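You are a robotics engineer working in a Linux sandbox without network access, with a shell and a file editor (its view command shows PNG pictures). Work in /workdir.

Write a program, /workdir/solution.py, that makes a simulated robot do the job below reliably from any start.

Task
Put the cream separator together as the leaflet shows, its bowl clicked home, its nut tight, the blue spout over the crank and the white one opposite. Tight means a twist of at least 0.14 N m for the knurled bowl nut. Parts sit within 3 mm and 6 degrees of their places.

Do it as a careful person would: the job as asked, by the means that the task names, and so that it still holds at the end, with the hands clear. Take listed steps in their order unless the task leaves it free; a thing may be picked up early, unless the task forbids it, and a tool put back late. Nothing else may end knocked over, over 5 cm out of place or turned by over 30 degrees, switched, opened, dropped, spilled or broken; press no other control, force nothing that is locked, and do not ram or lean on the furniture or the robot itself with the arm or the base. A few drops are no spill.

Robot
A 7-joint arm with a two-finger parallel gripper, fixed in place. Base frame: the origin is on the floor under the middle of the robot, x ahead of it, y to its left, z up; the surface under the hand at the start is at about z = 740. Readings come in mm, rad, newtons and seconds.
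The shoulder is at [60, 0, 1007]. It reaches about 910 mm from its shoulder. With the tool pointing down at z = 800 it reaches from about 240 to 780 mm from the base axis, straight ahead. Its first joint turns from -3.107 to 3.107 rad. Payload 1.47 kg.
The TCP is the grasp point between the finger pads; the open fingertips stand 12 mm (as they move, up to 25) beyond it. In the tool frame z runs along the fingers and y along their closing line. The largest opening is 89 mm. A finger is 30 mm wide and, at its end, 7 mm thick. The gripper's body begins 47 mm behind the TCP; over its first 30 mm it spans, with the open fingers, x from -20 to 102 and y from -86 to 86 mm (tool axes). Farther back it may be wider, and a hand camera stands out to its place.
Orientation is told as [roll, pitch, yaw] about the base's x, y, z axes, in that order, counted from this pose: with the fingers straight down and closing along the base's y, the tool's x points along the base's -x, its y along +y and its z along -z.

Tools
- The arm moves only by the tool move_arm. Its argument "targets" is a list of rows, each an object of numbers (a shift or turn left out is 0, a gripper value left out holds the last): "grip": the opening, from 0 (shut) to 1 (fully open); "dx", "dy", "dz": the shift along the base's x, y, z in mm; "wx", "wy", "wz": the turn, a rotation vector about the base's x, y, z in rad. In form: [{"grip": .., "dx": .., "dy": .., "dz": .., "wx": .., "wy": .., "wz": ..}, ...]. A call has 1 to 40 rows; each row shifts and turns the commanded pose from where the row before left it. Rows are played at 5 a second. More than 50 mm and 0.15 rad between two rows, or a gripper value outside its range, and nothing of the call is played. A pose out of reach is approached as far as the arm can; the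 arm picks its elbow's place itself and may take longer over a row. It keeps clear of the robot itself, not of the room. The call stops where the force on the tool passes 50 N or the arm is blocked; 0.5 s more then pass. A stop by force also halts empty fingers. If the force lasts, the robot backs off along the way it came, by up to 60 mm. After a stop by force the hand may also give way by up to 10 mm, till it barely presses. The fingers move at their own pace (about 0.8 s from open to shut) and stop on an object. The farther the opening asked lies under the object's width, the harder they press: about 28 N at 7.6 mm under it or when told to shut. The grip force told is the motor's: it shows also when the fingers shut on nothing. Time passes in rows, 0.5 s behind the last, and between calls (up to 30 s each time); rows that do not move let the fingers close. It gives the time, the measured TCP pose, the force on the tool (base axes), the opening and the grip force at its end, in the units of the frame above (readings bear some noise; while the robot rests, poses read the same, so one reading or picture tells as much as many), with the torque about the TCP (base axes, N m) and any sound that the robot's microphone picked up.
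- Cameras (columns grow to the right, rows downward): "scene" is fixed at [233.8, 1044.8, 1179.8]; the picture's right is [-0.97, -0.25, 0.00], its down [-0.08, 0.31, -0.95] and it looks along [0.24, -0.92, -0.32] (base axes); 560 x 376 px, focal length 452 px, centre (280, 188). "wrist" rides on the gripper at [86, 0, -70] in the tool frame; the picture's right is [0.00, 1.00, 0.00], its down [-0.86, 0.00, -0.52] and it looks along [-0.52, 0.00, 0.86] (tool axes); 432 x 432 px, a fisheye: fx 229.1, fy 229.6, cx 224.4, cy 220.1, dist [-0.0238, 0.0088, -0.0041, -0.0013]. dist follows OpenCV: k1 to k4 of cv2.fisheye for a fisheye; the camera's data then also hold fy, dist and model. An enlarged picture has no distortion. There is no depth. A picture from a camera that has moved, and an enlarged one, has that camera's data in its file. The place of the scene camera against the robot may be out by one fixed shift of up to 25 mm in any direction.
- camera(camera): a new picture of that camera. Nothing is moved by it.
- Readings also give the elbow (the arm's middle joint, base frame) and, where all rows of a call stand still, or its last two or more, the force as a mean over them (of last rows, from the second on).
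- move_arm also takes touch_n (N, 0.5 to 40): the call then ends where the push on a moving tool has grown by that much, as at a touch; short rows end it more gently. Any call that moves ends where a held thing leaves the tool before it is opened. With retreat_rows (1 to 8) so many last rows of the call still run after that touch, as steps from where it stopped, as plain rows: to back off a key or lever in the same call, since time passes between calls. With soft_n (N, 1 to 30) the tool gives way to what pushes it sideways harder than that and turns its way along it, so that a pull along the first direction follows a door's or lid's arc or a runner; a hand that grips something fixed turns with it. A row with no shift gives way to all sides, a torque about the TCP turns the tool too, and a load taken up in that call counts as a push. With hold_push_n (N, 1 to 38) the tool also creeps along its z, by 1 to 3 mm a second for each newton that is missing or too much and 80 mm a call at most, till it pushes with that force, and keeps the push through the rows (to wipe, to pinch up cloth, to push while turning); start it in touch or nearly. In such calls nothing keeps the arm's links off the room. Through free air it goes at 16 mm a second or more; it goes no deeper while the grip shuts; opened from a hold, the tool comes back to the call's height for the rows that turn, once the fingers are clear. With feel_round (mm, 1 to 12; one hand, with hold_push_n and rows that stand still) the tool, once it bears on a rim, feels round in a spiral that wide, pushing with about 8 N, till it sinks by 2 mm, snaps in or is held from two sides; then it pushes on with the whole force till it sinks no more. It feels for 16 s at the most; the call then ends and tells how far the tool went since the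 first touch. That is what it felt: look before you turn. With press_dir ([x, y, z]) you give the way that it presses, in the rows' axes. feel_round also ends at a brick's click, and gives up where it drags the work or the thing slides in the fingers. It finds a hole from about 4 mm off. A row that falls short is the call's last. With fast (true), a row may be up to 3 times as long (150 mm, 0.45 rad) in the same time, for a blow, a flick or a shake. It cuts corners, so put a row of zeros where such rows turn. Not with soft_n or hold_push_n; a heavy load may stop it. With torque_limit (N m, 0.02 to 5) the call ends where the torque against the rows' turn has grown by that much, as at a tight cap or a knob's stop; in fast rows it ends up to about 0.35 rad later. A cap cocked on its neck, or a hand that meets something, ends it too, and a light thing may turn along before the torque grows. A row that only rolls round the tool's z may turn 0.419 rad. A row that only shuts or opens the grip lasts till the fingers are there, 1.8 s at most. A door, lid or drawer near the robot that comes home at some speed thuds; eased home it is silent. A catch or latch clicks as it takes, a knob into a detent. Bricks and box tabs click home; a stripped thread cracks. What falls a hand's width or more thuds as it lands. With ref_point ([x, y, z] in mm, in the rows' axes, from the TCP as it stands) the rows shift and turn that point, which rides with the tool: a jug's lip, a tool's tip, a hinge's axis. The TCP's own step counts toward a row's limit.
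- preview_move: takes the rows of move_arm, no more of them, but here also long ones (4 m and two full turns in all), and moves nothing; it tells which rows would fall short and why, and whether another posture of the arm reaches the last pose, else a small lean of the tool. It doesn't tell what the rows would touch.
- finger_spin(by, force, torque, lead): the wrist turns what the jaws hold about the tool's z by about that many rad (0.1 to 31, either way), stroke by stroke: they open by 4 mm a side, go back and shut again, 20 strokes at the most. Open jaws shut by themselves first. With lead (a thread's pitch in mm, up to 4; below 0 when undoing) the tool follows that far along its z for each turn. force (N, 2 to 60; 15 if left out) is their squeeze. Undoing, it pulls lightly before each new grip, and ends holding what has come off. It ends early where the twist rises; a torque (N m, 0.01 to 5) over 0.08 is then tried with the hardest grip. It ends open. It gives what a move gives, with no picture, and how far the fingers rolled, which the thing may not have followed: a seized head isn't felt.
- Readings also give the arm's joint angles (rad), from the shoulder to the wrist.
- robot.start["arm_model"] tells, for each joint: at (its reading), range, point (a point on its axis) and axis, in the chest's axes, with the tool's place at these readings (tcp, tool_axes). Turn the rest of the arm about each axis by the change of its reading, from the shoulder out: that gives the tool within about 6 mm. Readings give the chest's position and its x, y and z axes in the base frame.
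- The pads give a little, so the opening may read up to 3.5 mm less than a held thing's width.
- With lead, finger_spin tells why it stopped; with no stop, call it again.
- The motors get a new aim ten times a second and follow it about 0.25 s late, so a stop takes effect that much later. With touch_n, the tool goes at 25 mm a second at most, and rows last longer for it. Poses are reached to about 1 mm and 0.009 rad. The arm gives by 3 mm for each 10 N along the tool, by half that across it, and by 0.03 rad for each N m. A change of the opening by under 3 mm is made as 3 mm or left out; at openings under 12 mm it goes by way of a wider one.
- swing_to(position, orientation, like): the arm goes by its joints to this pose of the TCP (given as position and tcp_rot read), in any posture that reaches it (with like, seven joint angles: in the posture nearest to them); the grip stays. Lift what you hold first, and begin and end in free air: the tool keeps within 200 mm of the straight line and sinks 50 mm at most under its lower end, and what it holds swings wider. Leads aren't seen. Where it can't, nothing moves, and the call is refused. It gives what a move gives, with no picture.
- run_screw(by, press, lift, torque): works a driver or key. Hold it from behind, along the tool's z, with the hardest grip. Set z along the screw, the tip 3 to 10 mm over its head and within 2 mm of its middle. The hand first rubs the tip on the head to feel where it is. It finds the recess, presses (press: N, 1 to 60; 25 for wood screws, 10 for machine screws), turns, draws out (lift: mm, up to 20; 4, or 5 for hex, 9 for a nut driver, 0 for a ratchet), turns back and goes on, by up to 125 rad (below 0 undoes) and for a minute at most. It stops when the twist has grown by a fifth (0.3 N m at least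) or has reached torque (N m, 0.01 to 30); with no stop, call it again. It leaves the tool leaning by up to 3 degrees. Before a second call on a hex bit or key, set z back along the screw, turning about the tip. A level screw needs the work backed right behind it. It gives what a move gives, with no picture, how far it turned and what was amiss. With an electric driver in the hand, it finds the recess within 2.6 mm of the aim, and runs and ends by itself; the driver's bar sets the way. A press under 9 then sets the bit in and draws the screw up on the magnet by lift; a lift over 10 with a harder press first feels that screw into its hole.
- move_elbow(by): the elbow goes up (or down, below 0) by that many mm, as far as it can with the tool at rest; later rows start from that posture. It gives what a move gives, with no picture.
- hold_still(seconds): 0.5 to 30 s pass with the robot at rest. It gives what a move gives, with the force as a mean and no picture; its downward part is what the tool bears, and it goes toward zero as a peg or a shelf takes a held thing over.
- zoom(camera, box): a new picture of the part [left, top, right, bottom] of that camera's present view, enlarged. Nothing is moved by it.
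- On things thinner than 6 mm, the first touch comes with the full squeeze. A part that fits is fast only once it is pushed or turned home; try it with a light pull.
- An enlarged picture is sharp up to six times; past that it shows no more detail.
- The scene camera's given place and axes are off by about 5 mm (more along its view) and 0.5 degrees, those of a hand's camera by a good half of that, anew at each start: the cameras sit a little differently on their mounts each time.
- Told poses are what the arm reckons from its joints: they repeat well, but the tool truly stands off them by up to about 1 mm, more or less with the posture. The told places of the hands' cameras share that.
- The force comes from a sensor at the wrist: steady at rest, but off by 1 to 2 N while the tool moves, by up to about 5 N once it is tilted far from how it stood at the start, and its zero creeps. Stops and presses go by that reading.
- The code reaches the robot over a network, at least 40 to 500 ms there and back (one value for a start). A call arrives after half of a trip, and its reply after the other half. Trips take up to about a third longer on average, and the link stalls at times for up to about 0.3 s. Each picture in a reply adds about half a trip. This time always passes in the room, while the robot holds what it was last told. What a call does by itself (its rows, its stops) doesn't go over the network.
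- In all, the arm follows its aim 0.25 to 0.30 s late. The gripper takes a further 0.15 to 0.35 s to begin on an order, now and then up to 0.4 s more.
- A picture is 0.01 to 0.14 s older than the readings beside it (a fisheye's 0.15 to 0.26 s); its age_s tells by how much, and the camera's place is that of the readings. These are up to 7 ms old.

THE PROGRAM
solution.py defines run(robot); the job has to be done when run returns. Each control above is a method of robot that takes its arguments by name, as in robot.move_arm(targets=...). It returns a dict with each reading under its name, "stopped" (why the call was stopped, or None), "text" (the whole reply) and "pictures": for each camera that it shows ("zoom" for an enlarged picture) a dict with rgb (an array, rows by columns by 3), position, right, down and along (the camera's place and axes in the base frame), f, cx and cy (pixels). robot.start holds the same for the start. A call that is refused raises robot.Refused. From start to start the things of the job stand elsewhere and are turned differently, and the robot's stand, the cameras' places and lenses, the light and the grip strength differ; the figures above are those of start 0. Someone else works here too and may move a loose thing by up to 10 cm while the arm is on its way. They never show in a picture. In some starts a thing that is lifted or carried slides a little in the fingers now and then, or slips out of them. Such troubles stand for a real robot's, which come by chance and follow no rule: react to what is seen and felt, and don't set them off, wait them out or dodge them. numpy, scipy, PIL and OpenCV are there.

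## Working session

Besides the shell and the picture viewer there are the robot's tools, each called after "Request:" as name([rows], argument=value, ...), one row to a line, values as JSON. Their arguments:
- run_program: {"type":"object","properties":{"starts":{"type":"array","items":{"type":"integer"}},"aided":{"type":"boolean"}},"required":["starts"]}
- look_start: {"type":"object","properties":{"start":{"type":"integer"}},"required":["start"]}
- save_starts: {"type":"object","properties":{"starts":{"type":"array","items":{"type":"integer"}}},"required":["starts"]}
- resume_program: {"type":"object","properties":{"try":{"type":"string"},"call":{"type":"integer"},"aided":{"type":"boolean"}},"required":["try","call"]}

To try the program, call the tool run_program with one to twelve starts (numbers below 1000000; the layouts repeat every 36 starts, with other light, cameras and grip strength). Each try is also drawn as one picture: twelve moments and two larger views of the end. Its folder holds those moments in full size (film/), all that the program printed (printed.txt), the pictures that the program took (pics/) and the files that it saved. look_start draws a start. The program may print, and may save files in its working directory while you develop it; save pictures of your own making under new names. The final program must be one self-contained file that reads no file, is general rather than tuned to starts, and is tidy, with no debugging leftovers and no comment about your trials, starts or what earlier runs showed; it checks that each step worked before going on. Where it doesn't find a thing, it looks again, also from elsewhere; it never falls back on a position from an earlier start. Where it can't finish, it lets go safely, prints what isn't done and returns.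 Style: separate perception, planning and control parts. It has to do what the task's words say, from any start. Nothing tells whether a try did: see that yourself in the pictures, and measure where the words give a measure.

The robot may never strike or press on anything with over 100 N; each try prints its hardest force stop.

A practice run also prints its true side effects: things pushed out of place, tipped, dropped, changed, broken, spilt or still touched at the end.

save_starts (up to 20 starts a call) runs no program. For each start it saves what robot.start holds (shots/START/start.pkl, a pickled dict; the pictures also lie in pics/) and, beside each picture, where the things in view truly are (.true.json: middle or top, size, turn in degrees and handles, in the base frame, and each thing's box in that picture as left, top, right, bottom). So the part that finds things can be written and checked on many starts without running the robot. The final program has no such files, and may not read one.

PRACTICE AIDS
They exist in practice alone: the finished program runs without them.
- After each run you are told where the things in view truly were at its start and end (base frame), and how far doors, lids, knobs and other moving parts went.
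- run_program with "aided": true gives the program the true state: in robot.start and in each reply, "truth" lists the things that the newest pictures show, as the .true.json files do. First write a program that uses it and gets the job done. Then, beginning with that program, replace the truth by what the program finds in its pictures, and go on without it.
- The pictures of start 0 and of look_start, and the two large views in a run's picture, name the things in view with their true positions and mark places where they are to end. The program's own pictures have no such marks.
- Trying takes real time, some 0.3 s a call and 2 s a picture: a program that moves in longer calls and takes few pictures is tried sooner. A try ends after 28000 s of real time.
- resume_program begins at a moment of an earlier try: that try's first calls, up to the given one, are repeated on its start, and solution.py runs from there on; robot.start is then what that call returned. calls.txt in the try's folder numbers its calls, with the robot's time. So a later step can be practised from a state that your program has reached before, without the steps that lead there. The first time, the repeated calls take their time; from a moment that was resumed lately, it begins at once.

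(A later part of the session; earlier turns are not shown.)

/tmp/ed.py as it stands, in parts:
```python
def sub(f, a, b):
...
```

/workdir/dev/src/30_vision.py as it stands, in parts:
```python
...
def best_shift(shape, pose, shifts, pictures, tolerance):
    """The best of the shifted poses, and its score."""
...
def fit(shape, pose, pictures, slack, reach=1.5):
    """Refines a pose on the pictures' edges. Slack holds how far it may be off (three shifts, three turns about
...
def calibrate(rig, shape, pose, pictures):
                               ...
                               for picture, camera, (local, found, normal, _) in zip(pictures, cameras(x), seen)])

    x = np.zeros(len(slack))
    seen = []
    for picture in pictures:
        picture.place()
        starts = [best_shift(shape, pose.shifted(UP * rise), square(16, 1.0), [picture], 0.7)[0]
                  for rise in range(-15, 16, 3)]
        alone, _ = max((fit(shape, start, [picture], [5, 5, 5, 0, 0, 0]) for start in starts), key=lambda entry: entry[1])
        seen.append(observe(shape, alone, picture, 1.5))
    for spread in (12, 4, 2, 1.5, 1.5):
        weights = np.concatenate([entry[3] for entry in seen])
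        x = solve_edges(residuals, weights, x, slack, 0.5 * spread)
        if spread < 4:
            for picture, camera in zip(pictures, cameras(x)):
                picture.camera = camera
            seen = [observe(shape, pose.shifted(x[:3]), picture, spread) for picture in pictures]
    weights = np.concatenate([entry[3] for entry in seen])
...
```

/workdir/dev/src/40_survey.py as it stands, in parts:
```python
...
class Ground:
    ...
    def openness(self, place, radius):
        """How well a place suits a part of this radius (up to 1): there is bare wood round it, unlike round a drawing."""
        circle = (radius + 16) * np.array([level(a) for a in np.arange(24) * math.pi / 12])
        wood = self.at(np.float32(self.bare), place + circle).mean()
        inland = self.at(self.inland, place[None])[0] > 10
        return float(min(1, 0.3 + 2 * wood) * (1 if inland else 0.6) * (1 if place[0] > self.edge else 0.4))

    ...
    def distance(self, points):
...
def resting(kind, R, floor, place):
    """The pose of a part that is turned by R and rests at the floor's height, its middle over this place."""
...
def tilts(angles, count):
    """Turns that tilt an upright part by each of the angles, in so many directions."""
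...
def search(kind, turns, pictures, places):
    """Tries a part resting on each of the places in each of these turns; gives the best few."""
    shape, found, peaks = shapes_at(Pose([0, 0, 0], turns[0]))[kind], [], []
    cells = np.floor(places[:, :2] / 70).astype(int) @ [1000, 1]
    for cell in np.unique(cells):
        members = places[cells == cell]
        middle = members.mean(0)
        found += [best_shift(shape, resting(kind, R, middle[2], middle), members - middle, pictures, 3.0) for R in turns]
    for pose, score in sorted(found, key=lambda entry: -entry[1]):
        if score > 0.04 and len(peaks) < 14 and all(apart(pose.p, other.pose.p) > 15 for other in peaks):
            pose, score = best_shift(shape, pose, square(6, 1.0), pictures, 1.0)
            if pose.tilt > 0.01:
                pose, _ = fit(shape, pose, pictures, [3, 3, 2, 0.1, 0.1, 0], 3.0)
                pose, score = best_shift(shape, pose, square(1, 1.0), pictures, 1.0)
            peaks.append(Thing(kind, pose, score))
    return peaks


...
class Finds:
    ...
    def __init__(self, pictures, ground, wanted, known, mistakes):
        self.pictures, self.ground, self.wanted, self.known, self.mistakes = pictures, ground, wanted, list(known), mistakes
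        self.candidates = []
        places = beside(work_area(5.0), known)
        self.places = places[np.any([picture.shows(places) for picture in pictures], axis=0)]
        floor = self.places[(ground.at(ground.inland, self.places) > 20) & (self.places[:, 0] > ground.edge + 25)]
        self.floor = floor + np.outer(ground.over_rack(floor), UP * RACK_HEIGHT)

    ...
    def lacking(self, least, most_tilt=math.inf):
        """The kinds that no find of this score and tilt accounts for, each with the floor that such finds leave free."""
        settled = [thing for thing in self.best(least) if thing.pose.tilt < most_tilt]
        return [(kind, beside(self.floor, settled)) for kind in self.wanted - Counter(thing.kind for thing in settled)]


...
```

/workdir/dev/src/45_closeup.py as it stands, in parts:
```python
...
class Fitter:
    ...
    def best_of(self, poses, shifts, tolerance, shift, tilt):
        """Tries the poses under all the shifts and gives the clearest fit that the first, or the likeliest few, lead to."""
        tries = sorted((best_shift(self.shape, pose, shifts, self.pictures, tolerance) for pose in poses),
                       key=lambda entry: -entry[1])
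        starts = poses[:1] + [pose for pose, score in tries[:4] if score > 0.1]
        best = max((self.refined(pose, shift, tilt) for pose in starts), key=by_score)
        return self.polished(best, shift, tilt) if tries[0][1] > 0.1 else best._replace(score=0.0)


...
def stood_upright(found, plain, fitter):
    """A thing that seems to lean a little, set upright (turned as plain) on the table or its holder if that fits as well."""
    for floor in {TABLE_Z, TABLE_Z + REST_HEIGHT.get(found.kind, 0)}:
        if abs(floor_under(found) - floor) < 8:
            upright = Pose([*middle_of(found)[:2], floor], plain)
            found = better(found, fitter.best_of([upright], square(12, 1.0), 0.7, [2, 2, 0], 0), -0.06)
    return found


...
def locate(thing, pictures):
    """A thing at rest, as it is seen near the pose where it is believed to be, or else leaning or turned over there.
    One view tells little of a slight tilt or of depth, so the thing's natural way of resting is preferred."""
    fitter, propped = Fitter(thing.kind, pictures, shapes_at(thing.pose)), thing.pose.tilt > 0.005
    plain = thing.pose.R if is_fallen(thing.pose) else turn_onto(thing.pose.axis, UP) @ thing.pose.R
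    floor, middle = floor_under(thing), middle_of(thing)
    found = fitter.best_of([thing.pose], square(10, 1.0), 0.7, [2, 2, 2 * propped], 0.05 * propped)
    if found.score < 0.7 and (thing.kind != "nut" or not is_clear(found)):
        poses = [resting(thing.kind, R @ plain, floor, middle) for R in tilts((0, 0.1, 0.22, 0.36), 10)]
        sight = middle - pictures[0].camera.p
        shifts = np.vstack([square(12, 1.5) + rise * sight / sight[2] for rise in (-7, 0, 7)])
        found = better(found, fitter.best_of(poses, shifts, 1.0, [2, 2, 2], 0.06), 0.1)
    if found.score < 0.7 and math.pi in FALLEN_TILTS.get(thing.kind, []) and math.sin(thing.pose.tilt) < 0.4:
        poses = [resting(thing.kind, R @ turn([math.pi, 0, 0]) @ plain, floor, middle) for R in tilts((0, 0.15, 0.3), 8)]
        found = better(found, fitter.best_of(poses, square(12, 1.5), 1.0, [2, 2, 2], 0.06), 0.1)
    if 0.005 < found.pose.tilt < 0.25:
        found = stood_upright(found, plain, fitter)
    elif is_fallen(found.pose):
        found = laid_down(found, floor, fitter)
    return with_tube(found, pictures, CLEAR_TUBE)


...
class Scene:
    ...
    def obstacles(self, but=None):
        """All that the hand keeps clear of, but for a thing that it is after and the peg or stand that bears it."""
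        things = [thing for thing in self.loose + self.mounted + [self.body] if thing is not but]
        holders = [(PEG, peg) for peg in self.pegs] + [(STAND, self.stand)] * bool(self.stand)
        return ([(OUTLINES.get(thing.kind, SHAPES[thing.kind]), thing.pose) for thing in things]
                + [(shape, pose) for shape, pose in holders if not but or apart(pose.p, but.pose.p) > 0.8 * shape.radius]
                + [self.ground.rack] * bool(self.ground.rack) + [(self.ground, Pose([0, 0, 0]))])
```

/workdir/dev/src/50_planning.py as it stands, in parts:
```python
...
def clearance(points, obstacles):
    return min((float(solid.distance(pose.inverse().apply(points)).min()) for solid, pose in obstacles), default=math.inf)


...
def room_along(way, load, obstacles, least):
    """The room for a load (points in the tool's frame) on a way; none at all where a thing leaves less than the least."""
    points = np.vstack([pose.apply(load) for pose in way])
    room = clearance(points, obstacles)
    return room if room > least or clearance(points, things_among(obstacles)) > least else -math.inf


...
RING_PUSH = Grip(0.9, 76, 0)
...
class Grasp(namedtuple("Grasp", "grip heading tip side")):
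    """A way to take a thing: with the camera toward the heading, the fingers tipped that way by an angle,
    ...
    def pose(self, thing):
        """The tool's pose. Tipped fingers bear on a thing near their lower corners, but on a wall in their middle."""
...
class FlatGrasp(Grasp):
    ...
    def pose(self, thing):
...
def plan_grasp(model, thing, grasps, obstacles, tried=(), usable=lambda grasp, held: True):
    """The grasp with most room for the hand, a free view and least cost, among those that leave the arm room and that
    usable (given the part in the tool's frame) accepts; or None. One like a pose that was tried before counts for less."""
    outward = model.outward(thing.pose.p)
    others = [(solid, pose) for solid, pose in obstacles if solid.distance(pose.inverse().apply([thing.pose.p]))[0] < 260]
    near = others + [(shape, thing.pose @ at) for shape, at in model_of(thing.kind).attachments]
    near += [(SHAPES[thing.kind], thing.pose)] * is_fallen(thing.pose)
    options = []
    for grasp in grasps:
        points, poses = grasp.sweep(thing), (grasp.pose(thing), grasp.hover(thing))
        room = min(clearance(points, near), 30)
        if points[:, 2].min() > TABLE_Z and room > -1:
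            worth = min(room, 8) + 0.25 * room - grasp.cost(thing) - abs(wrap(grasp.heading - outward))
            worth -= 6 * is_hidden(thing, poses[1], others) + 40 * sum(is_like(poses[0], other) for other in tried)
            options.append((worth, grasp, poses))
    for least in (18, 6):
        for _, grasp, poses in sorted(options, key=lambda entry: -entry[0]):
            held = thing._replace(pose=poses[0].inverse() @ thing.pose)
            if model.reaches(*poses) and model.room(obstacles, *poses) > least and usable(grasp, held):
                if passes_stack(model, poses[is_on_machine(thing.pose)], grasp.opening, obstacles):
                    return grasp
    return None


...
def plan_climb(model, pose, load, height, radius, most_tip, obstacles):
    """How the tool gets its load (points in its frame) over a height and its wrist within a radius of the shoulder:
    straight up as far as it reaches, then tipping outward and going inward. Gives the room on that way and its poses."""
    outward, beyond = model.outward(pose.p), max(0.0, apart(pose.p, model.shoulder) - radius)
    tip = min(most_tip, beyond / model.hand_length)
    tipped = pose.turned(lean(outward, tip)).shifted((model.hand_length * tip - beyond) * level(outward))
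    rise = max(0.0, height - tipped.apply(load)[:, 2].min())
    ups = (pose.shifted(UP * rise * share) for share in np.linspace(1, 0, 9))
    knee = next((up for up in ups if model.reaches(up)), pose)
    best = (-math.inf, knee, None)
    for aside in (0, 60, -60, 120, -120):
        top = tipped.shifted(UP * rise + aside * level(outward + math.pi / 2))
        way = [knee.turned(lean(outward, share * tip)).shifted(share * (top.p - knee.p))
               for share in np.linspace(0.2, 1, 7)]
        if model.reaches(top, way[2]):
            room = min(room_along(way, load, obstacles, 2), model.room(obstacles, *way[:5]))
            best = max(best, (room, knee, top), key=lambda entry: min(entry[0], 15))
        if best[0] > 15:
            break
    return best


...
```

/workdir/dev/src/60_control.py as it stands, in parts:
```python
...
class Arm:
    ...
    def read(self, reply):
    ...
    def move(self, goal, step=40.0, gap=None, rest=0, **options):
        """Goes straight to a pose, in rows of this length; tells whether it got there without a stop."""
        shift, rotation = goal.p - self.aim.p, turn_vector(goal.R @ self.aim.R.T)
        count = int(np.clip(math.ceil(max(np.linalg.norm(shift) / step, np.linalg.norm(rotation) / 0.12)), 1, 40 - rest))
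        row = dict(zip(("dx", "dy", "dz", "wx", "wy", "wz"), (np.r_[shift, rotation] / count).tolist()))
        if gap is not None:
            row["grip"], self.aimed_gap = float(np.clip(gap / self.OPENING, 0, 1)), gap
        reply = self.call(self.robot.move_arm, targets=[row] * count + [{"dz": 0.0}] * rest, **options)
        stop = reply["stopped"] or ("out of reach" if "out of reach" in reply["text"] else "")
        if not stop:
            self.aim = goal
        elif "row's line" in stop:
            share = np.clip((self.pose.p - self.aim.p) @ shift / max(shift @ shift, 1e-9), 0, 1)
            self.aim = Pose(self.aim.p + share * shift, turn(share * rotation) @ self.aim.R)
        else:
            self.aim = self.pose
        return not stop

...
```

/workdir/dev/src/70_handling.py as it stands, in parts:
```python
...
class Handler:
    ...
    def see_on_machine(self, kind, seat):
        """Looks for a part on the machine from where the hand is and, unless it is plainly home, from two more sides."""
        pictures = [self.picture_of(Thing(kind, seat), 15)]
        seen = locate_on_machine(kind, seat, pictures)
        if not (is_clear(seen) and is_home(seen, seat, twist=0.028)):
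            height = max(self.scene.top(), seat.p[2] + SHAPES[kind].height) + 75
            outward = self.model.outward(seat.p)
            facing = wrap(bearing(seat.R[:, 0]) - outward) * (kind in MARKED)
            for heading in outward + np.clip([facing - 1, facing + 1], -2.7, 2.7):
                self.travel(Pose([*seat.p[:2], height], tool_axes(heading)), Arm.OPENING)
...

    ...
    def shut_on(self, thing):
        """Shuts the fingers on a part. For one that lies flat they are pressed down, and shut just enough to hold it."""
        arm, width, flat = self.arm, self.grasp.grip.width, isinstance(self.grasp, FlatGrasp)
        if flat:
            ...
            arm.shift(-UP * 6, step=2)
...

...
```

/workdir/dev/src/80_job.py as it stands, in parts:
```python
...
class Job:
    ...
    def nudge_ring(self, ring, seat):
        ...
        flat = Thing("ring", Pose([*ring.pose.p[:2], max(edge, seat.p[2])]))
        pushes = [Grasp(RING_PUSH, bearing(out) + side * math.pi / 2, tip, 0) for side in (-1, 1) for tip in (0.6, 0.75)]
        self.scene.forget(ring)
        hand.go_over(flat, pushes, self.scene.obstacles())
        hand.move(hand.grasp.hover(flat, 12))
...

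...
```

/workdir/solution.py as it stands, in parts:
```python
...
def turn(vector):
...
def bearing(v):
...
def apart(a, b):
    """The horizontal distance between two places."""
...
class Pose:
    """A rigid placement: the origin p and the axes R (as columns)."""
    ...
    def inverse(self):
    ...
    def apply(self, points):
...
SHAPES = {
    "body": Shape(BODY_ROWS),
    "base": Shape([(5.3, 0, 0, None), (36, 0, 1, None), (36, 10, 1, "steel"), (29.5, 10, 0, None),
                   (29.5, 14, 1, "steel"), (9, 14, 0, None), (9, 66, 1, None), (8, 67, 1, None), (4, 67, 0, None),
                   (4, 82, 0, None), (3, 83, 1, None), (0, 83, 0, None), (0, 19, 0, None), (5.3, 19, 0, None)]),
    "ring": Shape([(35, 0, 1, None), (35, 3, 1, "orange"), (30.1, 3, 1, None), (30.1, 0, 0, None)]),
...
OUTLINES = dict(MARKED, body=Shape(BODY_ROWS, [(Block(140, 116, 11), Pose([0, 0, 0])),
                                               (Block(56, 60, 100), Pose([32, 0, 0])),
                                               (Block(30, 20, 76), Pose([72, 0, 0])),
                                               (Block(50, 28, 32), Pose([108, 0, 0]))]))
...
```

```bash
cd /workdir && cp -r dev/src /tmp/src_bak_074 && python3 - <<'E'
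exec(open('/workdir/dev/ed.py').read())
sub('30_vision.py','''        alone, _ = max((fit(shape, start, [picture], [5, 5, 5, 0, 0, 0]) for start in starts), key=lambda entry: entry[1])
''','''        fits = [fit(shape, start, [picture], [5, 5, 5, 0, 0, 0]) for start in starts]
        alone, _ = max(fits, key=lambda entry: entry[1])
''')
sub('40_survey.py','''"""How well a place suits a part of this radius (up to 1): there is bare wood round it, unlike round a drawing."""''',
 '''"""How well a place suits a part of this radius (up to 1): bare wood lies round it, unlike round a drawing."""''')
sub('40_survey.py','''        middle = members.mean(0)
        found += [best_shift(shape, resting(kind, R, middle[2], middle), members - middle, pictures, 3.0) for R in turns]
''','''        middle = members.mean(0)
        poses = [resting(kind, R, middle[2], middle) for R in turns]
        found += [best_shift(shape, pose, members - middle, pictures, 3.0) for pose in poses]
''')
sub('40_survey.py','''        self.pictures, self.ground, self.wanted, self.known, self.mistakes = pictures, ground, wanted, list(known), mistakes
        self.candidates = []
''','''        self.pictures, self.ground, self.wanted = pictures, ground, wanted
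        self.known, self.mistakes, self.candidates = list(known), mistakes, []
''')
sub('40_survey.py','''"""The kinds that no find of this score and tilt accounts for, each with the floor that such finds leave free."""''',
 '''"""The kinds that no find of this score and tilt accounts for, each with the floor that those leave free."""''')
sub('45_closeup.py','''"""Tries the poses under all the shifts and gives the clearest fit that the first, or the likeliest few, lead to."""''',
 '''"""Tries the poses under all the shifts; gives the clearest fit from the first or the likeliest few."""''')
sub('45_closeup.py','''"""A thing that seems to lean a little, set upright (turned as plain) on the table or its holder if that fits as well."""''',
 '''"""A thing that seems to lean a little, set upright (as plain) on the table or its holder if that fits too."""''')
sub('45_closeup.py','''        poses = [resting(thing.kind, R @ turn([math.pi, 0, 0]) @ plain, floor, middle) for R in tilts((0, 0.15, 0.3), 8)]
''','''        flipped = turn([math.pi, 0, 0]) @ plain
        poses = [resting(thing.kind, R @ flipped, floor, middle) for R in tilts((0, 0.15, 0.3), 8)]
''')
sub('45_closeup.py','''        return ([(OUTLINES.get(thing.kind, SHAPES[thing.kind]), thing.pose) for thing in things]
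                + [(shape, pose) for shape, pose in holders if not but or apart(pose.p, but.pose.p) > 0.8 * shape.radius]
                + [self.ground.rack] * bool(self.ground.rack) + [(self.ground, Pose([0, 0, 0]))])''',
'''        if but:
            holders = [(shape, pose) for shape, pose in holders if apart(pose.p, but.pose.p) > 0.8 * shape.radius]
        return ([(OUTLINES.get(thing.kind, SHAPES[thing.kind]), thing.pose) for thing in things] + holders
                + [self.ground.rack] * bool(self.ground.rack) + [(self.ground, Pose([0, 0, 0]))])''')
sub('50_planning.py','''    return min((float(solid.distance(pose.inverse().apply(points)).min()) for solid, pose in obstacles), default=math.inf)
''','''    distances = (float(solid.distance(pose.inverse().apply(points)).min()) for solid, pose in obstacles)
    return min(distances, default=math.inf)
''')
sub('50_planning.py','''"""The room for a load (points in the tool's frame) on a way; none at all where a thing leaves less than the least."""''',
 '''"""The room for a load (points in the tool's frame) on a way; none where a thing leaves less than the least."""''')
sub('50_planning.py','''usable (given the part in the tool's frame) accepts; or None. One like a pose that was tried before counts for less."""''',
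 '''usable (given the part in the tool's frame) accepts; or None. One that is like an earlier try counts for less."""''')
sub('50_planning.py','''    others = [(solid, pose) for solid, pose in obstacles if solid.distance(pose.inverse().apply([thing.pose.p]))[0] < 260]
''','''    others = [obstacle for obstacle in obstacles if clearance([thing.pose.p], [obstacle]) < 260]
''')
sub('50_planning.py','''straight up as far as it reaches, then tipping outward and going inward. Gives the room on that way and its poses."""''',
 '''straight up as far as it reaches, then tipping outward and going inward. Gives that way's room and its poses."""''')
sub('60_control.py','''        count = int(np.clip(math.ceil(max(np.linalg.norm(shift) / step, np.linalg.norm(rotation) / 0.12)), 1, 40 - rest))
''','''        rows = max(np.linalg.norm(shift) / step, np.linalg.norm(rotation) / 0.12)
        count = int(np.clip(math.ceil(rows), 1, 40 - rest))
''')
sub('70_handling.py','''"""Looks for a part on the machine from where the hand is and, unless it is plainly home, from two more sides."""''',
 '''"""Looks for a part on the machine from here and, unless it is plainly home, from two more sides."""''')
sub('70_handling.py','''"""Shuts the fingers on a part. For one that lies flat they are pressed down, and shut just enough to hold it."""''',
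 '''"""Shuts the fingers on a part. For a flat one they are pressed down, and shut just enough to hold it."""''')
sub('80_job.py','''        pushes = [Grasp(RING_PUSH, bearing(out) + side * math.pi / 2, tip, 0) for side in (-1, 1) for tip in (0.6, 0.75)]
''','''        pushes = [Grasp(RING_PUSH, bearing(out) + side * math.pi / 2, tip, 0)
                  for side in (-1, 1) for tip in (0.6, 0.75)]
''')
E
python3 dev/build.py final && awk 'length>120{print FILENAME": "FNR": "length}' solution.py; python3 -m pyflakes solution.py 2>&1 | head; python3 dev/build.py dev dev/full.py 073_start59 16; grep -n "" runs/073_start59/trace.txt | tail -40
```

```text
python3.13: No module named pyflakes
resume at call 546
832:GRASP plug FallenGrasp heading -0.76 (out -0.74) tip 0.90 side 1
833: #624 swing {} t1318 [414.7, -319.6, 1112.8] F [-0.8, -4.3, -1.4] T [0.3, -0.18, 0.44] gap 88.9 0.2 
834: #625 move_ {'d': [0.0, 0.0, 0.0], 'g': 39.6} t1321 [414.7, -319.6, 1112.9] F [-0.8, -4.2, -1.3] T [0.29, -0.17, 0.43] gap 39.9 0.2 mean force: [-0.79, -4.2, -1.35]
835: #626 move_ {'d': [0.0, 0.0, -264.7]} t1323 [414.4, -319.7, 848.8] F [-0.9, -3.9, -1.4] T [0.26, -0.19, 0.4] gap 39.9 0.0 
836: #627 picture 161
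837:SEE plug [ 489.42 -389.29  745.67] tilt 86.5 yaw 136.6 moved [-0.16  1.18  2.51] share 0.90
838: #628 move_ {'d': [-0.3, 1.6, -44.8]} t1325 [414.1, -317.8, 803.7] F [-0.8, -4.1, -1.3] T [0.29, -0.17, 0.42] gap 39.9 0.0 
839: #629 move_ {'touch_n': 4, 'd': [0.0, 0.0, -32.9]} t1328 [414.8, -318.2, 771.3] F [-0.9, -4.2, -1.4] T [0.28, -0.2, 0.43] gap 39.9 0.1 
840: #630 picture 162
841:SEE plug [ 489.84 -389.1   745.67] tilt 86.5 yaw 136.6 moved [0.42 0.19 0.  ] share 0.85
842: #631 move_ {'d': [0.0, 0.0, 0.0], 'g': 0.0} t1330 [414.6, -318.1, 771.3] F [-0.7, -4.1, -1.2] T [0.28, -0.17, 0.42] gap 21.7 27.9 mean force: [-0.76, -4.13, -1.27]
843: #632 move_ {'touch_n': 15, 'd': [0.0, 0.0, 25.0]} t1332 [414.0, -317.3, 795.4] F [-0.7, -4.3, -2.1] T [0.32, -0.15, 0.43] gap 21.7 27.7 
844: #633 move_ {'d': [0.0, 0.0, 35.0]} t1333 [414.4, -317.9, 830.6] F [-0.6, -4.4, -1.9] T [0.32, -0.13, 0.41] gap 21.7 27.6 
845: #634 picture 163
846:HELD plug d [-0.31  0.38 -0.13] w [-0.35 -0.33  0.25] share 0.97 world [ 489.44 -388.83  805.57] tilt 86.4 yaw 137.6
847: #635 move_ {'d': [0.0, 0.0, 294.3]} t1338 [413.6, -317.6, 1125.5] F [-0.6, -4.0, -1.7] T [0.31, -0.11, 0.39] gap 21.7 27.7 
848: #636 move_ {'d': [-56.4, 50.7, 0.0]} t1340 [358.0, -267.6, 1125.6] F [-0.4, -4.2, -1.9] T [0.32, -0.12, 0.39] gap 21.7 27.9 
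849: #637 swing {} t1344 [459.0, -26.3, 1197.7] F [-0.9, -2.6, -0.8] T [0.31, -0.11, 0.2] gap 21.7 27.7 
850: #638 move_ {'d': [158.7, -10.5, 0.0]} t1346 [617.4, -36.2, 1199.1] F [-0.6, -2.7, -0.8] T [0.33, -0.07, 0.2] gap 21.7 27.5 
851: #639 move_ {'d': [0.0, 0.0, -20.0]} t1348 [618.0, -37.4, 1178.7] F [-0.8, -2.7, -0.7] T [0.34, -0.08, 0.21] gap 21.7 27.9 
852: #640 picture 164
853:HELD plug d [-0.39  0.03  0.21] w [-0.12 -0.22  0.09] share 0.95 world [ 631.03  -51.18 1073.8 ] tilt 0.3 yaw -47.6
854: #641 move_ {'touch_n': 3, 'd': [0.0, 0.0, -64.0]} t1353 [617.9, -37.0, 1114.4] F [-0.8, -2.9, -0.6] T [0.37, -0.08, 0.23] gap 21.7 28.2 
855: #642 picture 165
856:HELD plug d [-0.01  0.05 -0.06] w [-0.01 -0.13  0.01] share 0.92 world [ 631.09  -50.82 1010.18] tilt 0.4 yaw -47.6
857: #643 move_ {'d': [-0.1, -0.4, -0.1]} t1354 [618.0, -36.7, 1114.5] F [-0.7, -2.8, -0.7] T [0.35, -0.07, 0.21] gap 21.7 28.1 
858: #644 picture 166
859:HELD plug d [ 0.07  0.01 -0.1 ] w [-0.01 -0.05  0.  ] share 0.93 world [ 630.38  -51.14 1009.96] tilt 0.3 yaw -47.6
860: #645 move_ {'touch_n': 3, 'd': [0.0, 0.0, -17.2]} t1357 [617.9, -37.2, 1097.8] F [-0.8, -2.8, -0.8] T [0.35, -0.09, 0.22] gap 21.7 28.2 
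861: #646 move_ {'touch_n': 3, 'd': [0.0, 0.0, -12.0]} t1359 [617.9, -37.0, 1087.3] F [-1.2, -2.7, 1.7] T [0.3, -0.11, 0.22] gap 21.7 27.9 
862: #647 move_ {'d': [0.0, 0.0, 1.3]} t1360 [617.8, -36.9, 1087.3] F [-0.4, -2.9, 0.8] T [0.3, -0.17, 0.22] gap 21.7 27.9 
863: #648 move_ {'d': [0.0, 0.0, 0.0], 'g': 34.2} t1362 [617.8, -37.0, 1087.3] F [-0.9, -2.7, -0.3] T [0.32, -0.12, 0.22] gap 34.6 0.0 mean force: [-0.74, -2.72, 0.03]
864: #649 move_ {'d': [0.2, 0.8, 60.5]} t1363 [618.0, -36.4, 1147.0] F [-0.4, -2.9, -0.2] T [0.36, -0.04, 0.19] gap 34.6 0.0 
865: #650 picture 167
866:ON plug [-1.07 -1.54 -0.67] tilt 0.5 yaw -0.0 share 0.92
867: #651 hold_ {'seconds': 0.5} t1366 [617.9, -36.5, 1147.8] F [-0.6, -2.8, 0.0] T [0.34, -0.05, 0.2] gap 34.6 0.1 mean force: [-0.59, -2.85, -0.07]
868:== checkpoint 18 call 651
869: #652 move_ {'d': [0.0, 0.0, 3.8]} t1367 [617.6, -36.2, 1151.8] F [-0.8, -2.8, 0.0] T [0.34, -0.08, 0.21] gap 34.6 0.1 
870: #653 swing {} t1370 [460.2, 0.3, 1197.0] F [-0.6, 0.1, 1.2] T [-0.02, -0.08, 0.01] gap 34.6 0.1 
871:! done
```

Request:
resume_program(try="073_start59", call=546)

```text
start 59: the program ran to its end; ended at 1250 s after 55 calls; force stops 0; side effects: none; picture: runs/074_start59/film.png
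truly, at the start (base frame, mm): bowl ring middle [502.0, 189.0, 753.0], turned -96.0 degrees; disc carrier middle [466.0, -97.0, 762.0], turned -23.0 degrees; separator disc middle [608.0, 403.0, 771.0], turned -90.0 degrees; separator disc middle [608.0, 333.0, 771.0], turned -90.0 degrees; separator disc middle [608.0, 263.0, 771.0], turned -90.0 degrees; separator disc middle [608.0, 193.0, 771.0], turned -90.0 degrees; separator disc middle [692.0, 403.0, 771.0], turned -90.0 degrees; separator disc middle [692.0, 333.0, 771.0], turned -90.0 degrees; separator disc middle [692.0, 263.0, 771.0], turned -90.0 degrees; top disc middle [692.0, 193.0, 777.0], turned -90.0 degrees; bowl hood middle [794.0, 279.0, 768.0], turned 154.0 degrees; skim milk spout middle [558.0, -249.0, 764.0], turned -174.0 degrees; cream spout middle [577.0, -454.0, 756.0], turned 101.0 degrees; float chamber middle [756.0, -59.0, 763.0], turned -49.0 degrees; milk float middle [821.0, 151.0, 750.0], turned 125.0 degrees; milk tank middle [757.0, -342.0, 784.0], turned -91.0 degrees
truly, at the end (base frame, mm): skim milk spout middle [630.0, -15.0, 892.0], turned -90.0 degrees; cream spout middle [630.0, -85.0, 922.0], turned -89.0 degrees; float chamber middle [629.0, -51.0, 955.0], turned 127.0 degrees; milk tank middle [630.0, -50.0, 1015.0], turned -73.0 degrees; tap plug middle [631.0, -50.0, 1035.0], turned -26.0 degrees
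! done
```

```bash
cd /workdir && grep -v "^ #.*picture" runs/074_start59/trace.txt | cut -c1-190 | tail -70; python3 dev/build.py final; md5sum solution.py
```

```text
===== 17 tank
GRASP tank Grasp heading -1.21 (out -0.46) tip 0.00 side -1
 #547 swing {} t1156 [588.9, -323.5, 1042.2] F [-0.5, 0.0, 0.5] T [-0.01, -0.05, 0.01] gap 24.3 0.1 
 #548 move_ {'d': [0.0, 0.0, 0.0], 'g': 17.0} t1158 [590.0, -322.9, 1042.4] F [-0.5, -0.1, 0.8] T [0.0, -0.06, 0.01] gap 17.1 0.0 mean force: [-0.54, -0.13, 0.73]
 #549 move_ {'d': [85.1, -51.8, -118.1]} t1159 [675.6, -375.0, 927.4] F [-0.1, -0.6, 2.4] T [0.06, -0.01, 0.02] gap 17.1 0.1 
 #550 move_ {'d': [0.0, 0.0, -16.9]} t1161 [674.9, -374.6, 906.5] F [-0.9, 0.1, 0.1] T [-0.01, -0.12, 0.0] gap 17.1 0.0 
SEE tank [ 756.92 -342.69  740.  ] tilt 0.0 yaw 0.0 moved [-0.08  0.31  0.  ] share 0.87
 #552 move_ {'d': [5.5, 2.4, -42.6]} t1163 [680.7, -371.7, 864.8] F [-0.6, -0.1, 0.8] T [-0.01, -0.07, 0.01] gap 17.1 0.0 
 #553 move_ {'touch_n': 4, 'd': [5.5, 2.1, -41.6]} t1166 [685.8, -370.2, 823.1] F [-0.8, -0.2, 0.8] T [0.02, -0.1, 0.01] gap 17.1 0.1 
SEE tank [ 756.96 -342.48  740.  ] tilt 0.0 yaw 0.0 moved [0.04 0.21 0.  ] share 0.80
 #555 move_ {'d': [0.0, 0.0, 0.0], 'g': 0.0} t1168 [685.5, -370.2, 822.8] F [-1.0, -0.2, 0.8] T [-0.06, 0.04, 0.0] gap 6.1 27.9 mean force: [-0.83, -0.18, 0.77]
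 #556 move_ {'touch_n': 15, 'd': [0.0, 0.0, 25.0]} t1170 [684.8, -370.2, 847.3] F [-0.7, -0.2, -1.6] T [-0.03, 0.09, 0.0] gap 6.1 27.7 
 #557 move_ {'d': [0.0, 0.0, 35.0]} t1171 [684.2, -369.9, 879.7] F [-0.7, -0.4, -3.4] T [-0.01, 0.1, 0.01] gap 6.1 28.1 
HELD tank d [ 0.12  0.53 -0.4 ] w [ 0.36 -0.03  0.  ] share 0.83 world [ 756.35 -342.68  800.73] tilt 0.5 yaw 0.1
 #559 move_ {'d': [0.0, 0.0, 26.8]} t1175 [685.2, -370.2, 909.4] F [-0.6, -0.3, -1.6] T [-0.03, 0.1, 0.01] gap 6.1 27.6 
 #560 move_ {'d': [-91.9, 54.3, 187.5]} t1177 [594.3, -316.3, 1096.5] F [-0.5, -0.3, -1.2] T [-0.01, 0.13, -0.01] gap 6.1 27.9 
 #561 swing {} t1179 [572.0, -100.5, 1097.0] F [-0.2, 0.0, -1.6] T [-0.13, 0.12, -0.01] gap 6.1 28.0 
 #562 move_ {'d': [0.0, 0.0, -20.0]} t1181 [571.5, -99.1, 1077.1] F [-0.3, 0.0, -1.5] T [-0.12, 0.12, 0.01] gap 6.1 27.7 
 #563 move_ {'touch_n': 3, 'd': [0.0, 0.0, -8.2]} t1183 [571.9, -99.1, 1068.8] F [-0.5, 0.1, -1.4] T [-0.14, 0.09, 0.01] gap 6.1 27.6 
HELD tank d [-0.05 -0.05  0.03] w [ 0.02 -0.01  0.  ] share 0.81 world [630.9  -52.06 986.05] tilt 0.4 yaw 18.2
 #565 move_ {'d': [-0.4, 0.4, -0.1]} t1184 [571.8, -98.4, 1068.7] F [-0.5, 0.1, -1.4] T [-0.13, 0.07, 0.0] gap 6.1 27.4 
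HELD tank d [-0.02 -0.02  0.04] w [ 0.   -0.01  0.  ] share 0.81 world [629.95 -50.08 985.62] tilt 0.4 yaw 18.3
 #567 move_ {'d': [-0.2, -0.7, 0.3]} t1186 [570.8, -99.6, 1068.7] F [-0.4, 0.1, -1.5] T [-0.14, 0.09, 0.0] gap 6.1 27.6 
HELD tank d [ 0.    0.01 -0.01] w [-0. -0.  0.] share 0.80 world [629.81 -51.89 985.82] tilt 0.2 yaw 18.3
 #569 move_ {'d': [0.6, 0.6, 0.2]} t1188 [572.0, -98.9, 1069.1] F [-0.5, 0.2, -1.6] T [-0.15, 0.08, 0.0] gap 6.1 27.3 
 #570 move_ {'touch_n': 3, 'd': [0.0, 0.0, -18.0]} t1191 [571.5, -98.7, 1054.3] F [-0.7, -0.1, -0.6] T [-0.11, 0.07, 0.01] gap 6.1 27.6 stopped in row 9: TOUCH
 #571 move_ {'d': [0.0, 0.0, 0.0], 'g': 13.7} t1193 [571.7, -98.7, 1054.4] F [-0.6, 0.0, 0.8] T [-0.01, -0.08, 0.0] gap 14.1 0.0 mean force: [-0.48, 0.07, 0.47]
 #572 move_ {'d': [-8.0, -6.4, 79.3]} t1194 [563.4, -105.0, 1133.0] F [-0.3, -0.1, 0.2] T [0.01, -0.04, 0.0] gap 14.1 0.0 
ON tank [ 0.22 -0.    0.21] tilt 0.1 yaw 0.0 share 0.82
 #574 hold_ {'seconds': 0.5} t1197 [563.4, -104.8, 1133.4] F [-0.6, 0.1, 0.8] T [-0.02, -0.07, 0.0] gap 14.1 0.1 mean force: [-0.61, 0.03, 0.8]
== checkpoint 17 call 574
===== 18 plug
GRASP plug Grasp heading 1.19 (out 0.19) tip -0.30 side 0
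 #575 swing {} t1203 [590.5, 104.0, 1121.3] F [-0.3, -0.4, 0.7] T [0.08, -0.05, 0.02] gap 14.1 0.1 
 #576 move_ {'d': [0.0, 0.0, 0.0], 'g': 39.6} t1205 [590.5, 103.7, 1121.1] F [-0.2, -0.4, 0.7] T [0.09, -0.04, 0.01] gap 39.9 0.0 mean force: [-0.24, -0.35, 0.7]
 #577 move_ {'d': [101.7, 19.9, -159.0]} t1207 [690.9, 123.4, 962.3] F [-0.2, -0.5, 0.4] T [0.09, -0.04, 0.0] gap 39.9 0.0 
 #578 move_ {'d': [0.0, 0.0, -22.7]} t1208 [691.3, 123.4, 939.0] F [-0.4, -0.2, 0.3] T [0.05, -0.06, 0.02] gap 39.9 0.1 
SEE plug [692.08 122.22 752.  ] tilt 0.0 yaw 0.0 moved [1.08 0.22 0.  ] share 0.93
 #580 move_ {'d': [1.1, 0.2, -43.0]} t1210 [692.5, 123.9, 897.9] F [-0.2, -0.6, 1.2] T [0.13, -0.04, 0.01] gap 39.9 0.1 
 #581 move_ {'touch_n': 4, 'd': [0.0, 0.0, -32.5]} t1212 [692.0, 123.9, 864.7] F [-0.2, -0.3, 0.8] T [0.08, -0.03, 0.01] gap 39.9 0.1 
SEE plug [692.22 122.35 752.  ] tilt 0.0 yaw 0.0 moved [0.14 0.13 0.  ] share 0.90
 #583 move_ {'d': [0.0, 0.0, 0.0], 'g': 0.0} t1215 [692.0, 124.0, 865.0] F [-0.4, -0.3, 1.0] T [0.09, -0.03, 0.02] gap 21.7 27.6 mean force: [-0.37, -0.27, 0.86]
 #584 move_ {'touch_n': 15, 'd': [0.0, 0.0, 25.0]} t1217 [692.7, 123.8, 889.9] F [-0.4, -0.4, 0.1] T [0.09, -0.07, 0.01] gap 21.7 27.5 
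 #585 move_ {'d': [0.0, 0.0, 35.0]} t1218 [692.8, 123.7, 924.8] F [-0.4, -0.6, 0.8] T [0.14, -0.08, 0.01] gap 21.7 28.0 
HELD plug d [-0.92 -0.33  0.16] w [-0.3  -0.47  0.09] share 0.90 world [692.71 121.49 811.75] tilt 0.5 yaw 0.0
 #587 move_ {'d': [0.0, 0.0, 35.4]} t1221 [692.4, 123.4, 957.4] F [-0.5, -0.7, -1.3] T [0.07, -0.04, 0.02] gap 21.7 27.6 
 #588 move_ {'d': [-181.3, -35.5, 247.5]} t1224 [510.1, 88.2, 1208.2] F [-0.7, -0.9, 0.7] T [0.18, -0.11, 0.02] gap 21.7 28.1 
 #589 swing {} t1226 [518.2, -40.1, 1206.6] F [-0.8, -1.1, -0.1] T [0.17, -0.1, 0.06] gap 21.7 27.6 
 #590 move_ {'d': [111.2, -9.8, 0.0]} t1228 [629.5, -50.2, 1208.1] F [-0.6, -1.7, 0.0] T [0.27, -0.06, 0.07] gap 21.7 27.7 
 #591 move_ {'d': [0.0, 0.0, -20.0]} t1230 [629.7, -50.5, 1186.7] F [-0.7, -1.5, -0.1] T [0.23, -0.07, 0.07] gap 21.7 27.7 
HELD plug d [-0.   -0.07  0.17] w [-0.12  0.06  0.03] share 0.95 world [ 630.19  -51.11 1074.08] tilt 0.2 yaw 64.2
 #593 move_ {'touch_n': 3, 'd': [0.0, 0.0, -64.1]} t1235 [629.5, -50.5, 1123.4] F [-0.6, -1.4, -0.1] T [0.23, -0.07, 0.07] gap 21.7 28.1 
HELD plug d [ 0.18  0.01 -0.1 ] w [ 0.03  0.05 -0.01] share 0.92 world [ 630.14  -51.3  1010.19] tilt 0.3 yaw 64.2
 #595 move_ {'touch_n': 3, 'd': [0.0, 0.0, -17.3]} t1237 [629.8, -50.4, 1105.9] F [-0.4, -1.5, 0.1] T [0.25, -0.04, 0.07] gap 21.7 28.0 
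 #596 move_ {'touch_n': 3, 'd': [0.0, 0.0, -12.0]} t1240 [630.1, -50.4, 1096.2] F [-0.5, -1.7, 0.9] T [0.25, -0.09, 0.08] gap 21.7 27.4 stopped in row 6: TOUCH
 #597 move_ {'d': [0.0, 0.0, 0.0], 'g': 34.2} t1242 [630.1, -50.4, 1096.2] F [-0.6, -1.7, 0.6] T [0.26, -0.06, 0.08] gap 34.6 0.1 mean force: [-0.55, -1.67, 0.69]
 #598 move_ {'d': [0.3, 0.1, 70.5]} t1243 [629.6, -50.5, 1166.2] F [0.0, -1.1, 0.7] T [0.17, 0.03, 0.03] gap 34.6 0.1 
ON plug [-1.1  -0.73 -1.86] tilt 1.5 yaw -0.0 share 0.91
 #600 hold_ {'seconds': 0.5} t1246 [629.5, -50.5, 1166.4] F [-0.5, -1.5, 0.4] T [0.24, -0.05, 0.06] gap 34.6 0.1 mean force: [-0.53, -1.52, 0.42]
== checkpoint 18 call 600
 #601 swing {} t1249 [460.2, -0.1, 1196.0] F [-0.4, -0.1, 1.1] T [0.01, -0.06, 0.01] gap 34.6 0.1 
! done
e6dfed1df7444a0eff3f78c47fdf2c93  solution.py
```

```bash
cd /workdir && cat dev/wrap.py; cat dev/replay.py | head -60
```

```text
# ---------------------------------------------------------------- dev wrapper
import pickle, base64, zlib, traceback
np.set_printoptions(precision=2, suppress=True, linewidth=200)
LOG = []
TRACE = []
_print = print
def print(*a):
    TRACE.append(' '.join(str(v) for v in a))
TAG = ['']
FAULT = dict(job=None, left=None, plan=lambda kind: None)
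_shut_on = Handler.shut_on
def _shut(self, thing):
    _shut_on(self, thing); FAULT['left'] = FAULT['plan'](thing.kind) if apart(thing.pose.p, self.scene.machine.p) > 30 else None
Handler.shut_on = _shut
class Traced:
    def __init__(s, robot, n0=0):
        s._r = robot; s.start = robot.start; s.Refused = robot.Refused; s.n = n0
    def __getattr__(s, name):
        f = getattr(s._r, name)
        def call(**kw):
            s.n += 1
            fire = False
            if name == 'move_arm' and FAULT['job'] and FAULT['job'].hand and FAULT['job'].hand.held and FAULT['left'] is not None:
                rows = kw['targets']
                for k, row in enumerate(rows):
                    FAULT['left'] -= np.linalg.norm([row.get(c, 0) for c in ('dx', 'dy', 'dz')])
                    if FAULT['left'] < 0:
                        g = (FAULT['job'].arm.gap + 9) / 88.8
                        kw = dict(targets=rows[:k] + [dict(r_, grip=g) for r_ in rows[k:k + 2]] + [dict(dz=0.0)] * 2); fire = True; FAULT['left'] = None
                        break
            if name == 'swing_to' and FAULT['job'] and FAULT['job'].hand and FAULT['job'].hand.held and FAULT['left'] is not None:
                way = np.array(kw['position']) - FAULT['job'].arm.aim.p; length = np.linalg.norm(way)
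                if FAULT['left'] < length - 40:
                    row = dict(zip(('dx', 'dy', 'dz'), (way / length * 35).tolist())); g = (FAULT['job'].arm.gap + 9) / 88.8
                    kw = dict(targets=[row] * max(0, int(FAULT['left'] / 35) - 1) + [dict(row, grip=g)] * 2 + [dict(dz=0.0)] * 2); fire = True; FAULT['left'] = None
                else: FAULT['left'] = max(1, FAULT['left'] - length)
            r = (s._r.move_arm if fire else f)(**kw)
            if fire:
                s.n += 1; r = dict(s._r.move_arm(targets=[dict(grip=0.0), dict(dz=0.0)]), stopped='the held thing left the tool')
                print('! INJECTED', FAULT['job'].hand.held.kind, r['position'])
            if name in ('zoom', 'camera'):
                return r
            if 'position' in r:
                o = {k: (np.round(v, 2).tolist() if not isinstance(v, bool) else v) for k, v in kw.items() if k not in ('targets', 'like', 'position', 'orientation')}
                if 'targets' in kw:
                    d = np.sum([[t.get(k, 0) for k in ('dx', 'dy', 'dz')] for t in kw['targets']], 0); o['d'] = np.round(d, 1).tolist()
                    if 'grip' in kw['targets'][0]: o['g'] = round(kw['targets'][0]['grip'] * 88.8, 1)
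                extra = [l for l in r['text'].split('\n') if not any(l.startswith(k) for k in ('time', 'position', 'tcp_rot', 'ft_force', 'torque:', 'finger_gap', 'grasp_force', 'joint', 'elbow', 'chest'))]
                if 'leant' in r['text']: print('! LEANT call', s.n)
                print(' #%d' % s.n, name[:5], o, 't%.0f' % r['time'], r['position'], 'F', r['ft_force'], 'T', r['torque'], 'gap', r['finger_gap'], r['grasp_force'], ' | '.join(extra).replace("the force on the tool changed by as much as was asked; the commanded pose now lies on the row's line, as far along as the tool got", 'TOUCH')[:400])
            return r
        return call
_zoom = Eye.zoom
def _logged(self, middle, half):
    p = _zoom(self, middle, half)
    LOG.append(dict(n=self.robot.n, tag=TAG[0], jpg=cv2.imencode('.jpg', p.rgb, [cv2.IMWRITE_JPEG_QUALITY, 97, cv2.IMWRITE_JPEG_SAMPLING_FACTOR, cv2.IMWRITE_JPEG_SAMPLING_FACTOR_444])[1], f=p.f, centre=p.centre, told=(p.told.p, p.told.R), tool=(self.arm.pose.p, self.arm.pose.R), gap=p.gap))
    p.entry = LOG[-1]
    print(' #%d picture %d' % (self.robot.n, len(LOG) - 1))
    return p
Eye.zoom = _logged
def desc(p): return '%s tilt %.1f yaw %.1f' % (p.p, math.degrees(p.tilt), math.degrees(bearing(p.R[:, 0])))
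def _note(pics, kind, pose, share, was):
    for p in pics:
        if hasattr(p, 'entry'): p.entry['items'] = [(('M' if kind in MARKED else 'S', kind), pose.p, pose.R, share, was.p, was.R)]
_locate, _lheld, _lmach, _lring, _rib, _survey, _plan_grasp, _calibrate = locate, locate_held, locate_on_machine, locate_tipped_ring, rib_bearing, survey, plan_grasp, calibrate
def locate(thing, pictures):
    r = _locate(thing, pictures); _note(pictures, r.kind, r.pose, r.score, thing.pose)
    print('SEE', r.kind, desc(r.pose), 'moved', r.pose.p - thing.pose.p, 'share %.2f' % r.score); return r
def locate_tipped_ring(thing, pictures):
    r = _lring(thing, pictures); _note(pictures, r.kind, r.pose, r.score, thing.pose)
    print('TIPPED', desc(r.pose), 'moved', r.pose.p - thing.pose.p, 'share %.2f' % r.score); return r
def locate_held(held, picture):
    r = _lheld(held, picture); _note([picture], r.kind, picture.tool @ r.pose, r.score, picture.tool @ held.pose)
    d, w = r.pose.p - held.pose.p, turn_vector(r.pose.R @ held.pose.R.T) * 57.3
    print('! SLID' if (np.linalg.norm(d) > 2.5 or np.linalg.norm(w) > 3) else 'HELD', r.kind, 'd', d, 'w', w, 'share %.2f' % r.score, 'world', desc(picture.tool @ r.pose)); return r
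def locate_on_machine(kind, seat, pictures):
    r = _lmach(kind, seat, pictures); _note(pictures, kind, r.pose, r.score, seat)
    print('ON' if is_home(r, seat) and is_clear(r) else '! OFF', kind, desc(seat.inverse() @ r.pose), 'share %.2f' % r.score); return r
def rib_bearing(ring, picture):
    r = _rib(ring, picture); print('RIB %.0f' % math.degrees(r)); return r
def survey(pictures, ground, wanted, *a):
    r = _survey(pictures, ground, wanted, *a)
    print('SURVEY', dict(wanted), '->', '; '.join('%s %s t%.0f %.2f' % (t.kind, np.round(t.pose.p - [0, 0, 740]).astype(int), math.degrees(t.pose.tilt), t.score) for t in r)); return r
def plan_grasp(model, thing, *a):
    r = _plan_grasp(model, thing, *a); print('GRASP', thing.kind, r and '%s heading %.2f (out %.2f) tip %.2f side %d' % (type(r).__name__, r.heading, model.outward(thing.pose.p), r.tip, r.side)); return r
def calibrate(rig, *a):
    r = _calibrate(rig, *a); print('CALIBRATED', r[0].p, '%.2f' % r[1], rig.seat.p, turn_vector(rig.seat.R) * 1000); return r
_recover = Job.recover
def _rec(self, kind, seat, lost):
    print('! LOST', kind, lost.place, [f.name for f in traceback.extract_tb(lost.__traceback__)][1:], 'call', self.arm.robot.n); return _recover(self, kind, seat, lost)
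Job.recover = _rec
def full(job, stop=None):
    if job.scene is None:
        job.get_ready(); checkpoint(job, 'ready')
        if job.scene.missing(): print('! missing', dict(job.scene.missing()))
    for k, kind in list(enumerate(ORDER))[len(job.scene.mounted):stop]:
        TAG[0] = kind; print('=====', k, kind); job.mount(kind); checkpoint(job, str(k))
    if stop is None: job.stand_clear()
    print('! done')
def freeze(o):
    if isinstance(o, Pose): return ('Pose', o.p, o.R)
    if isinstance(o, Thing): return ('Thing', [freeze(v) for v in o])
    if isinstance(o, (Block, Ground, Rig, Scene)): return ('Obj', type(o).__name__, {k: freeze(v) for k, v in o.__dict__.items() if k != 'places'})
    if o is STAND: return ('STAND',)
    if isinstance(o, list): return ('list', [freeze(v) for v in o])
    if isinstance(o, tuple): return ('tuple', [freeze(v) for v in o])
    return ('raw', o)
def thaw(t):
    if t[0] == 'Pose': return Pose(t[1], t[2])
    if t[0] == 'Thing': return Thing(*[thaw(v) for v in t[1]])
    if t[0] == 'Obj':
        o = object.__new__(globals()[t[1]]); o.__dict__.update({k: thaw(v) for k, v in t[2].items()})
        if t[1] == 'Scene':
            o.__dict__.setdefault('mistakes', []); o.ground.__dict__.setdefault('edge', o.machine.p[0] - 250)
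            if 'pegs' not in o.__dict__:
                board, at = o.ground.rack = o.rack
                o.pegs = [Pose([*v.pose.p[:2], TABLE_Z]) for v in o.loose if v.kind in ('disc', 'top disc', 'plug') and abs(v.pose.p[2] - TABLE_Z - REST_HEIGHT[v.kind]) < 3]
                o.stand = o.stand and o.stand[1]
        if t[1] == 'Ground':
            o.__dict__.setdefault('inland', np.full((500, 290), 99, np.float32)); o.__dict__.setdefault('rack', None)
            x, y = np.meshgrid(*(o.CORNER[k] + o.STEP * np.arange(n) for k, n in enumerate((290, 500)))); o.places = np.dstack([x, y, np.full(x.shape, TABLE_Z)])
        return o
    if t[0] == 'STAND': return STAND
    if t[0] == 'list': return [thaw(v) for v in t[1]]
    if t[0] == 'tuple': return tuple(thaw(v) for v in t[1])
    return t[1]
STATES = {}
def checkpoint(job, name):
    job.arm.read(job.arm.robot.hold_still(seconds=0.5))
    st = {k: freeze(v) for k, v in job.__dict__.items() if k not in ('arm', 'eye', 'model', 'hand')}
    STATES[name] = zlib.compress(pickle.dumps(dict(job=st, rig=freeze(job.eye.rig), aim=freeze(job.arm.aim), n=job.arm.robot.n, start0=START0)))
    print('== checkpoint', name, 'call', job.arm.robot.n)
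def make_job(robot):
    global START0
    if RESUME is None:
        w = robot.start['pictures']['wrist']
        START0 = {'arm_model': robot.start['arm_model'], 'chest position': robot.start['chest position'], 'pictures': {'wrist': {**{k: w[k] for k in ('f', 'fy', 'cx', 'cy', 'dist')}, 'rgb': np.zeros((432, 432, 3), np.uint8)}}}
        return Job(Traced(robot))
    st = pickle.loads(zlib.decompress(base64.b64decode(RESUME))); START0 = st['start0']
    t = Traced(robot, st['n']); t.start = {**robot.start, **START0}
    job = Job(t)
    job.__dict__.update({k: thaw(v) for k, v in st['job'].items()}); job.eye.rig = thaw(st['rig']); job.arm.aim = thaw(st['aim'])
    job.hand = Handler(job.arm, job.eye, job.scene)
    return job
def run(robot):
    job = FAULT['job'] = make_job(robot)
    try:
        experiment(job)
    except Exception:
        print(traceback.format_exc()); print('! FAILED', TAG[0], traceback.format_exc().strip().split('\n')[-1], 'call', job.arm.robot.n)
    open('trace.txt', 'w').write('\n'.join(TRACE) + '\n')
    _print('\n'.join(l[:200] for l in TRACE if l.startswith('!')))
    pickle.dump(dict(log=LOG, states=STATES, rig=freeze(job.eye.rig)), open('log.pkl', 'wb'))
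"""replay.py run [kind]: re-fit the in-hand pictures of a run with the present code"""
exec(open('/workdir/dev/lib.py').read())
import sys,re
rig,pics=loadrun(sys.argv[1]); tr=open(glob.glob(f'/workdir/runs/{sys.argv[1]}*/trace.txt')[0]).read().split('\n')
held=None
for a,b in zip(tr,tr[1:]):
    m=re.search(r'picture (\d+)$',a)
    if not m: continue
    i=int(m[1]); p=pics[i]
    if not (b.startswith('HELD') or b.startswith('! SLID')): held=None; continue
    it=p.items[0]; kind=it[0][1]
    if len(sys.argv)>2 and not re.search(sys.argv[2],kind): continue
    if held is None: held=Thing(kind,p.tool.inverse()@Pose(it[4],it[5]),1.0); print()
    t=time.time(); held=locate_held(held,p); old=p.tool.inverse()@Pose(it[1],it[2])
    print(i,kind,held.pose.p,held.pose.axis[:2]*57.3,'%.2f'%held.score,'| old',old.p,old.axis[:2]*57.3,'%.2f'%it[3],'%.1fs'%(time.time()-t))
```

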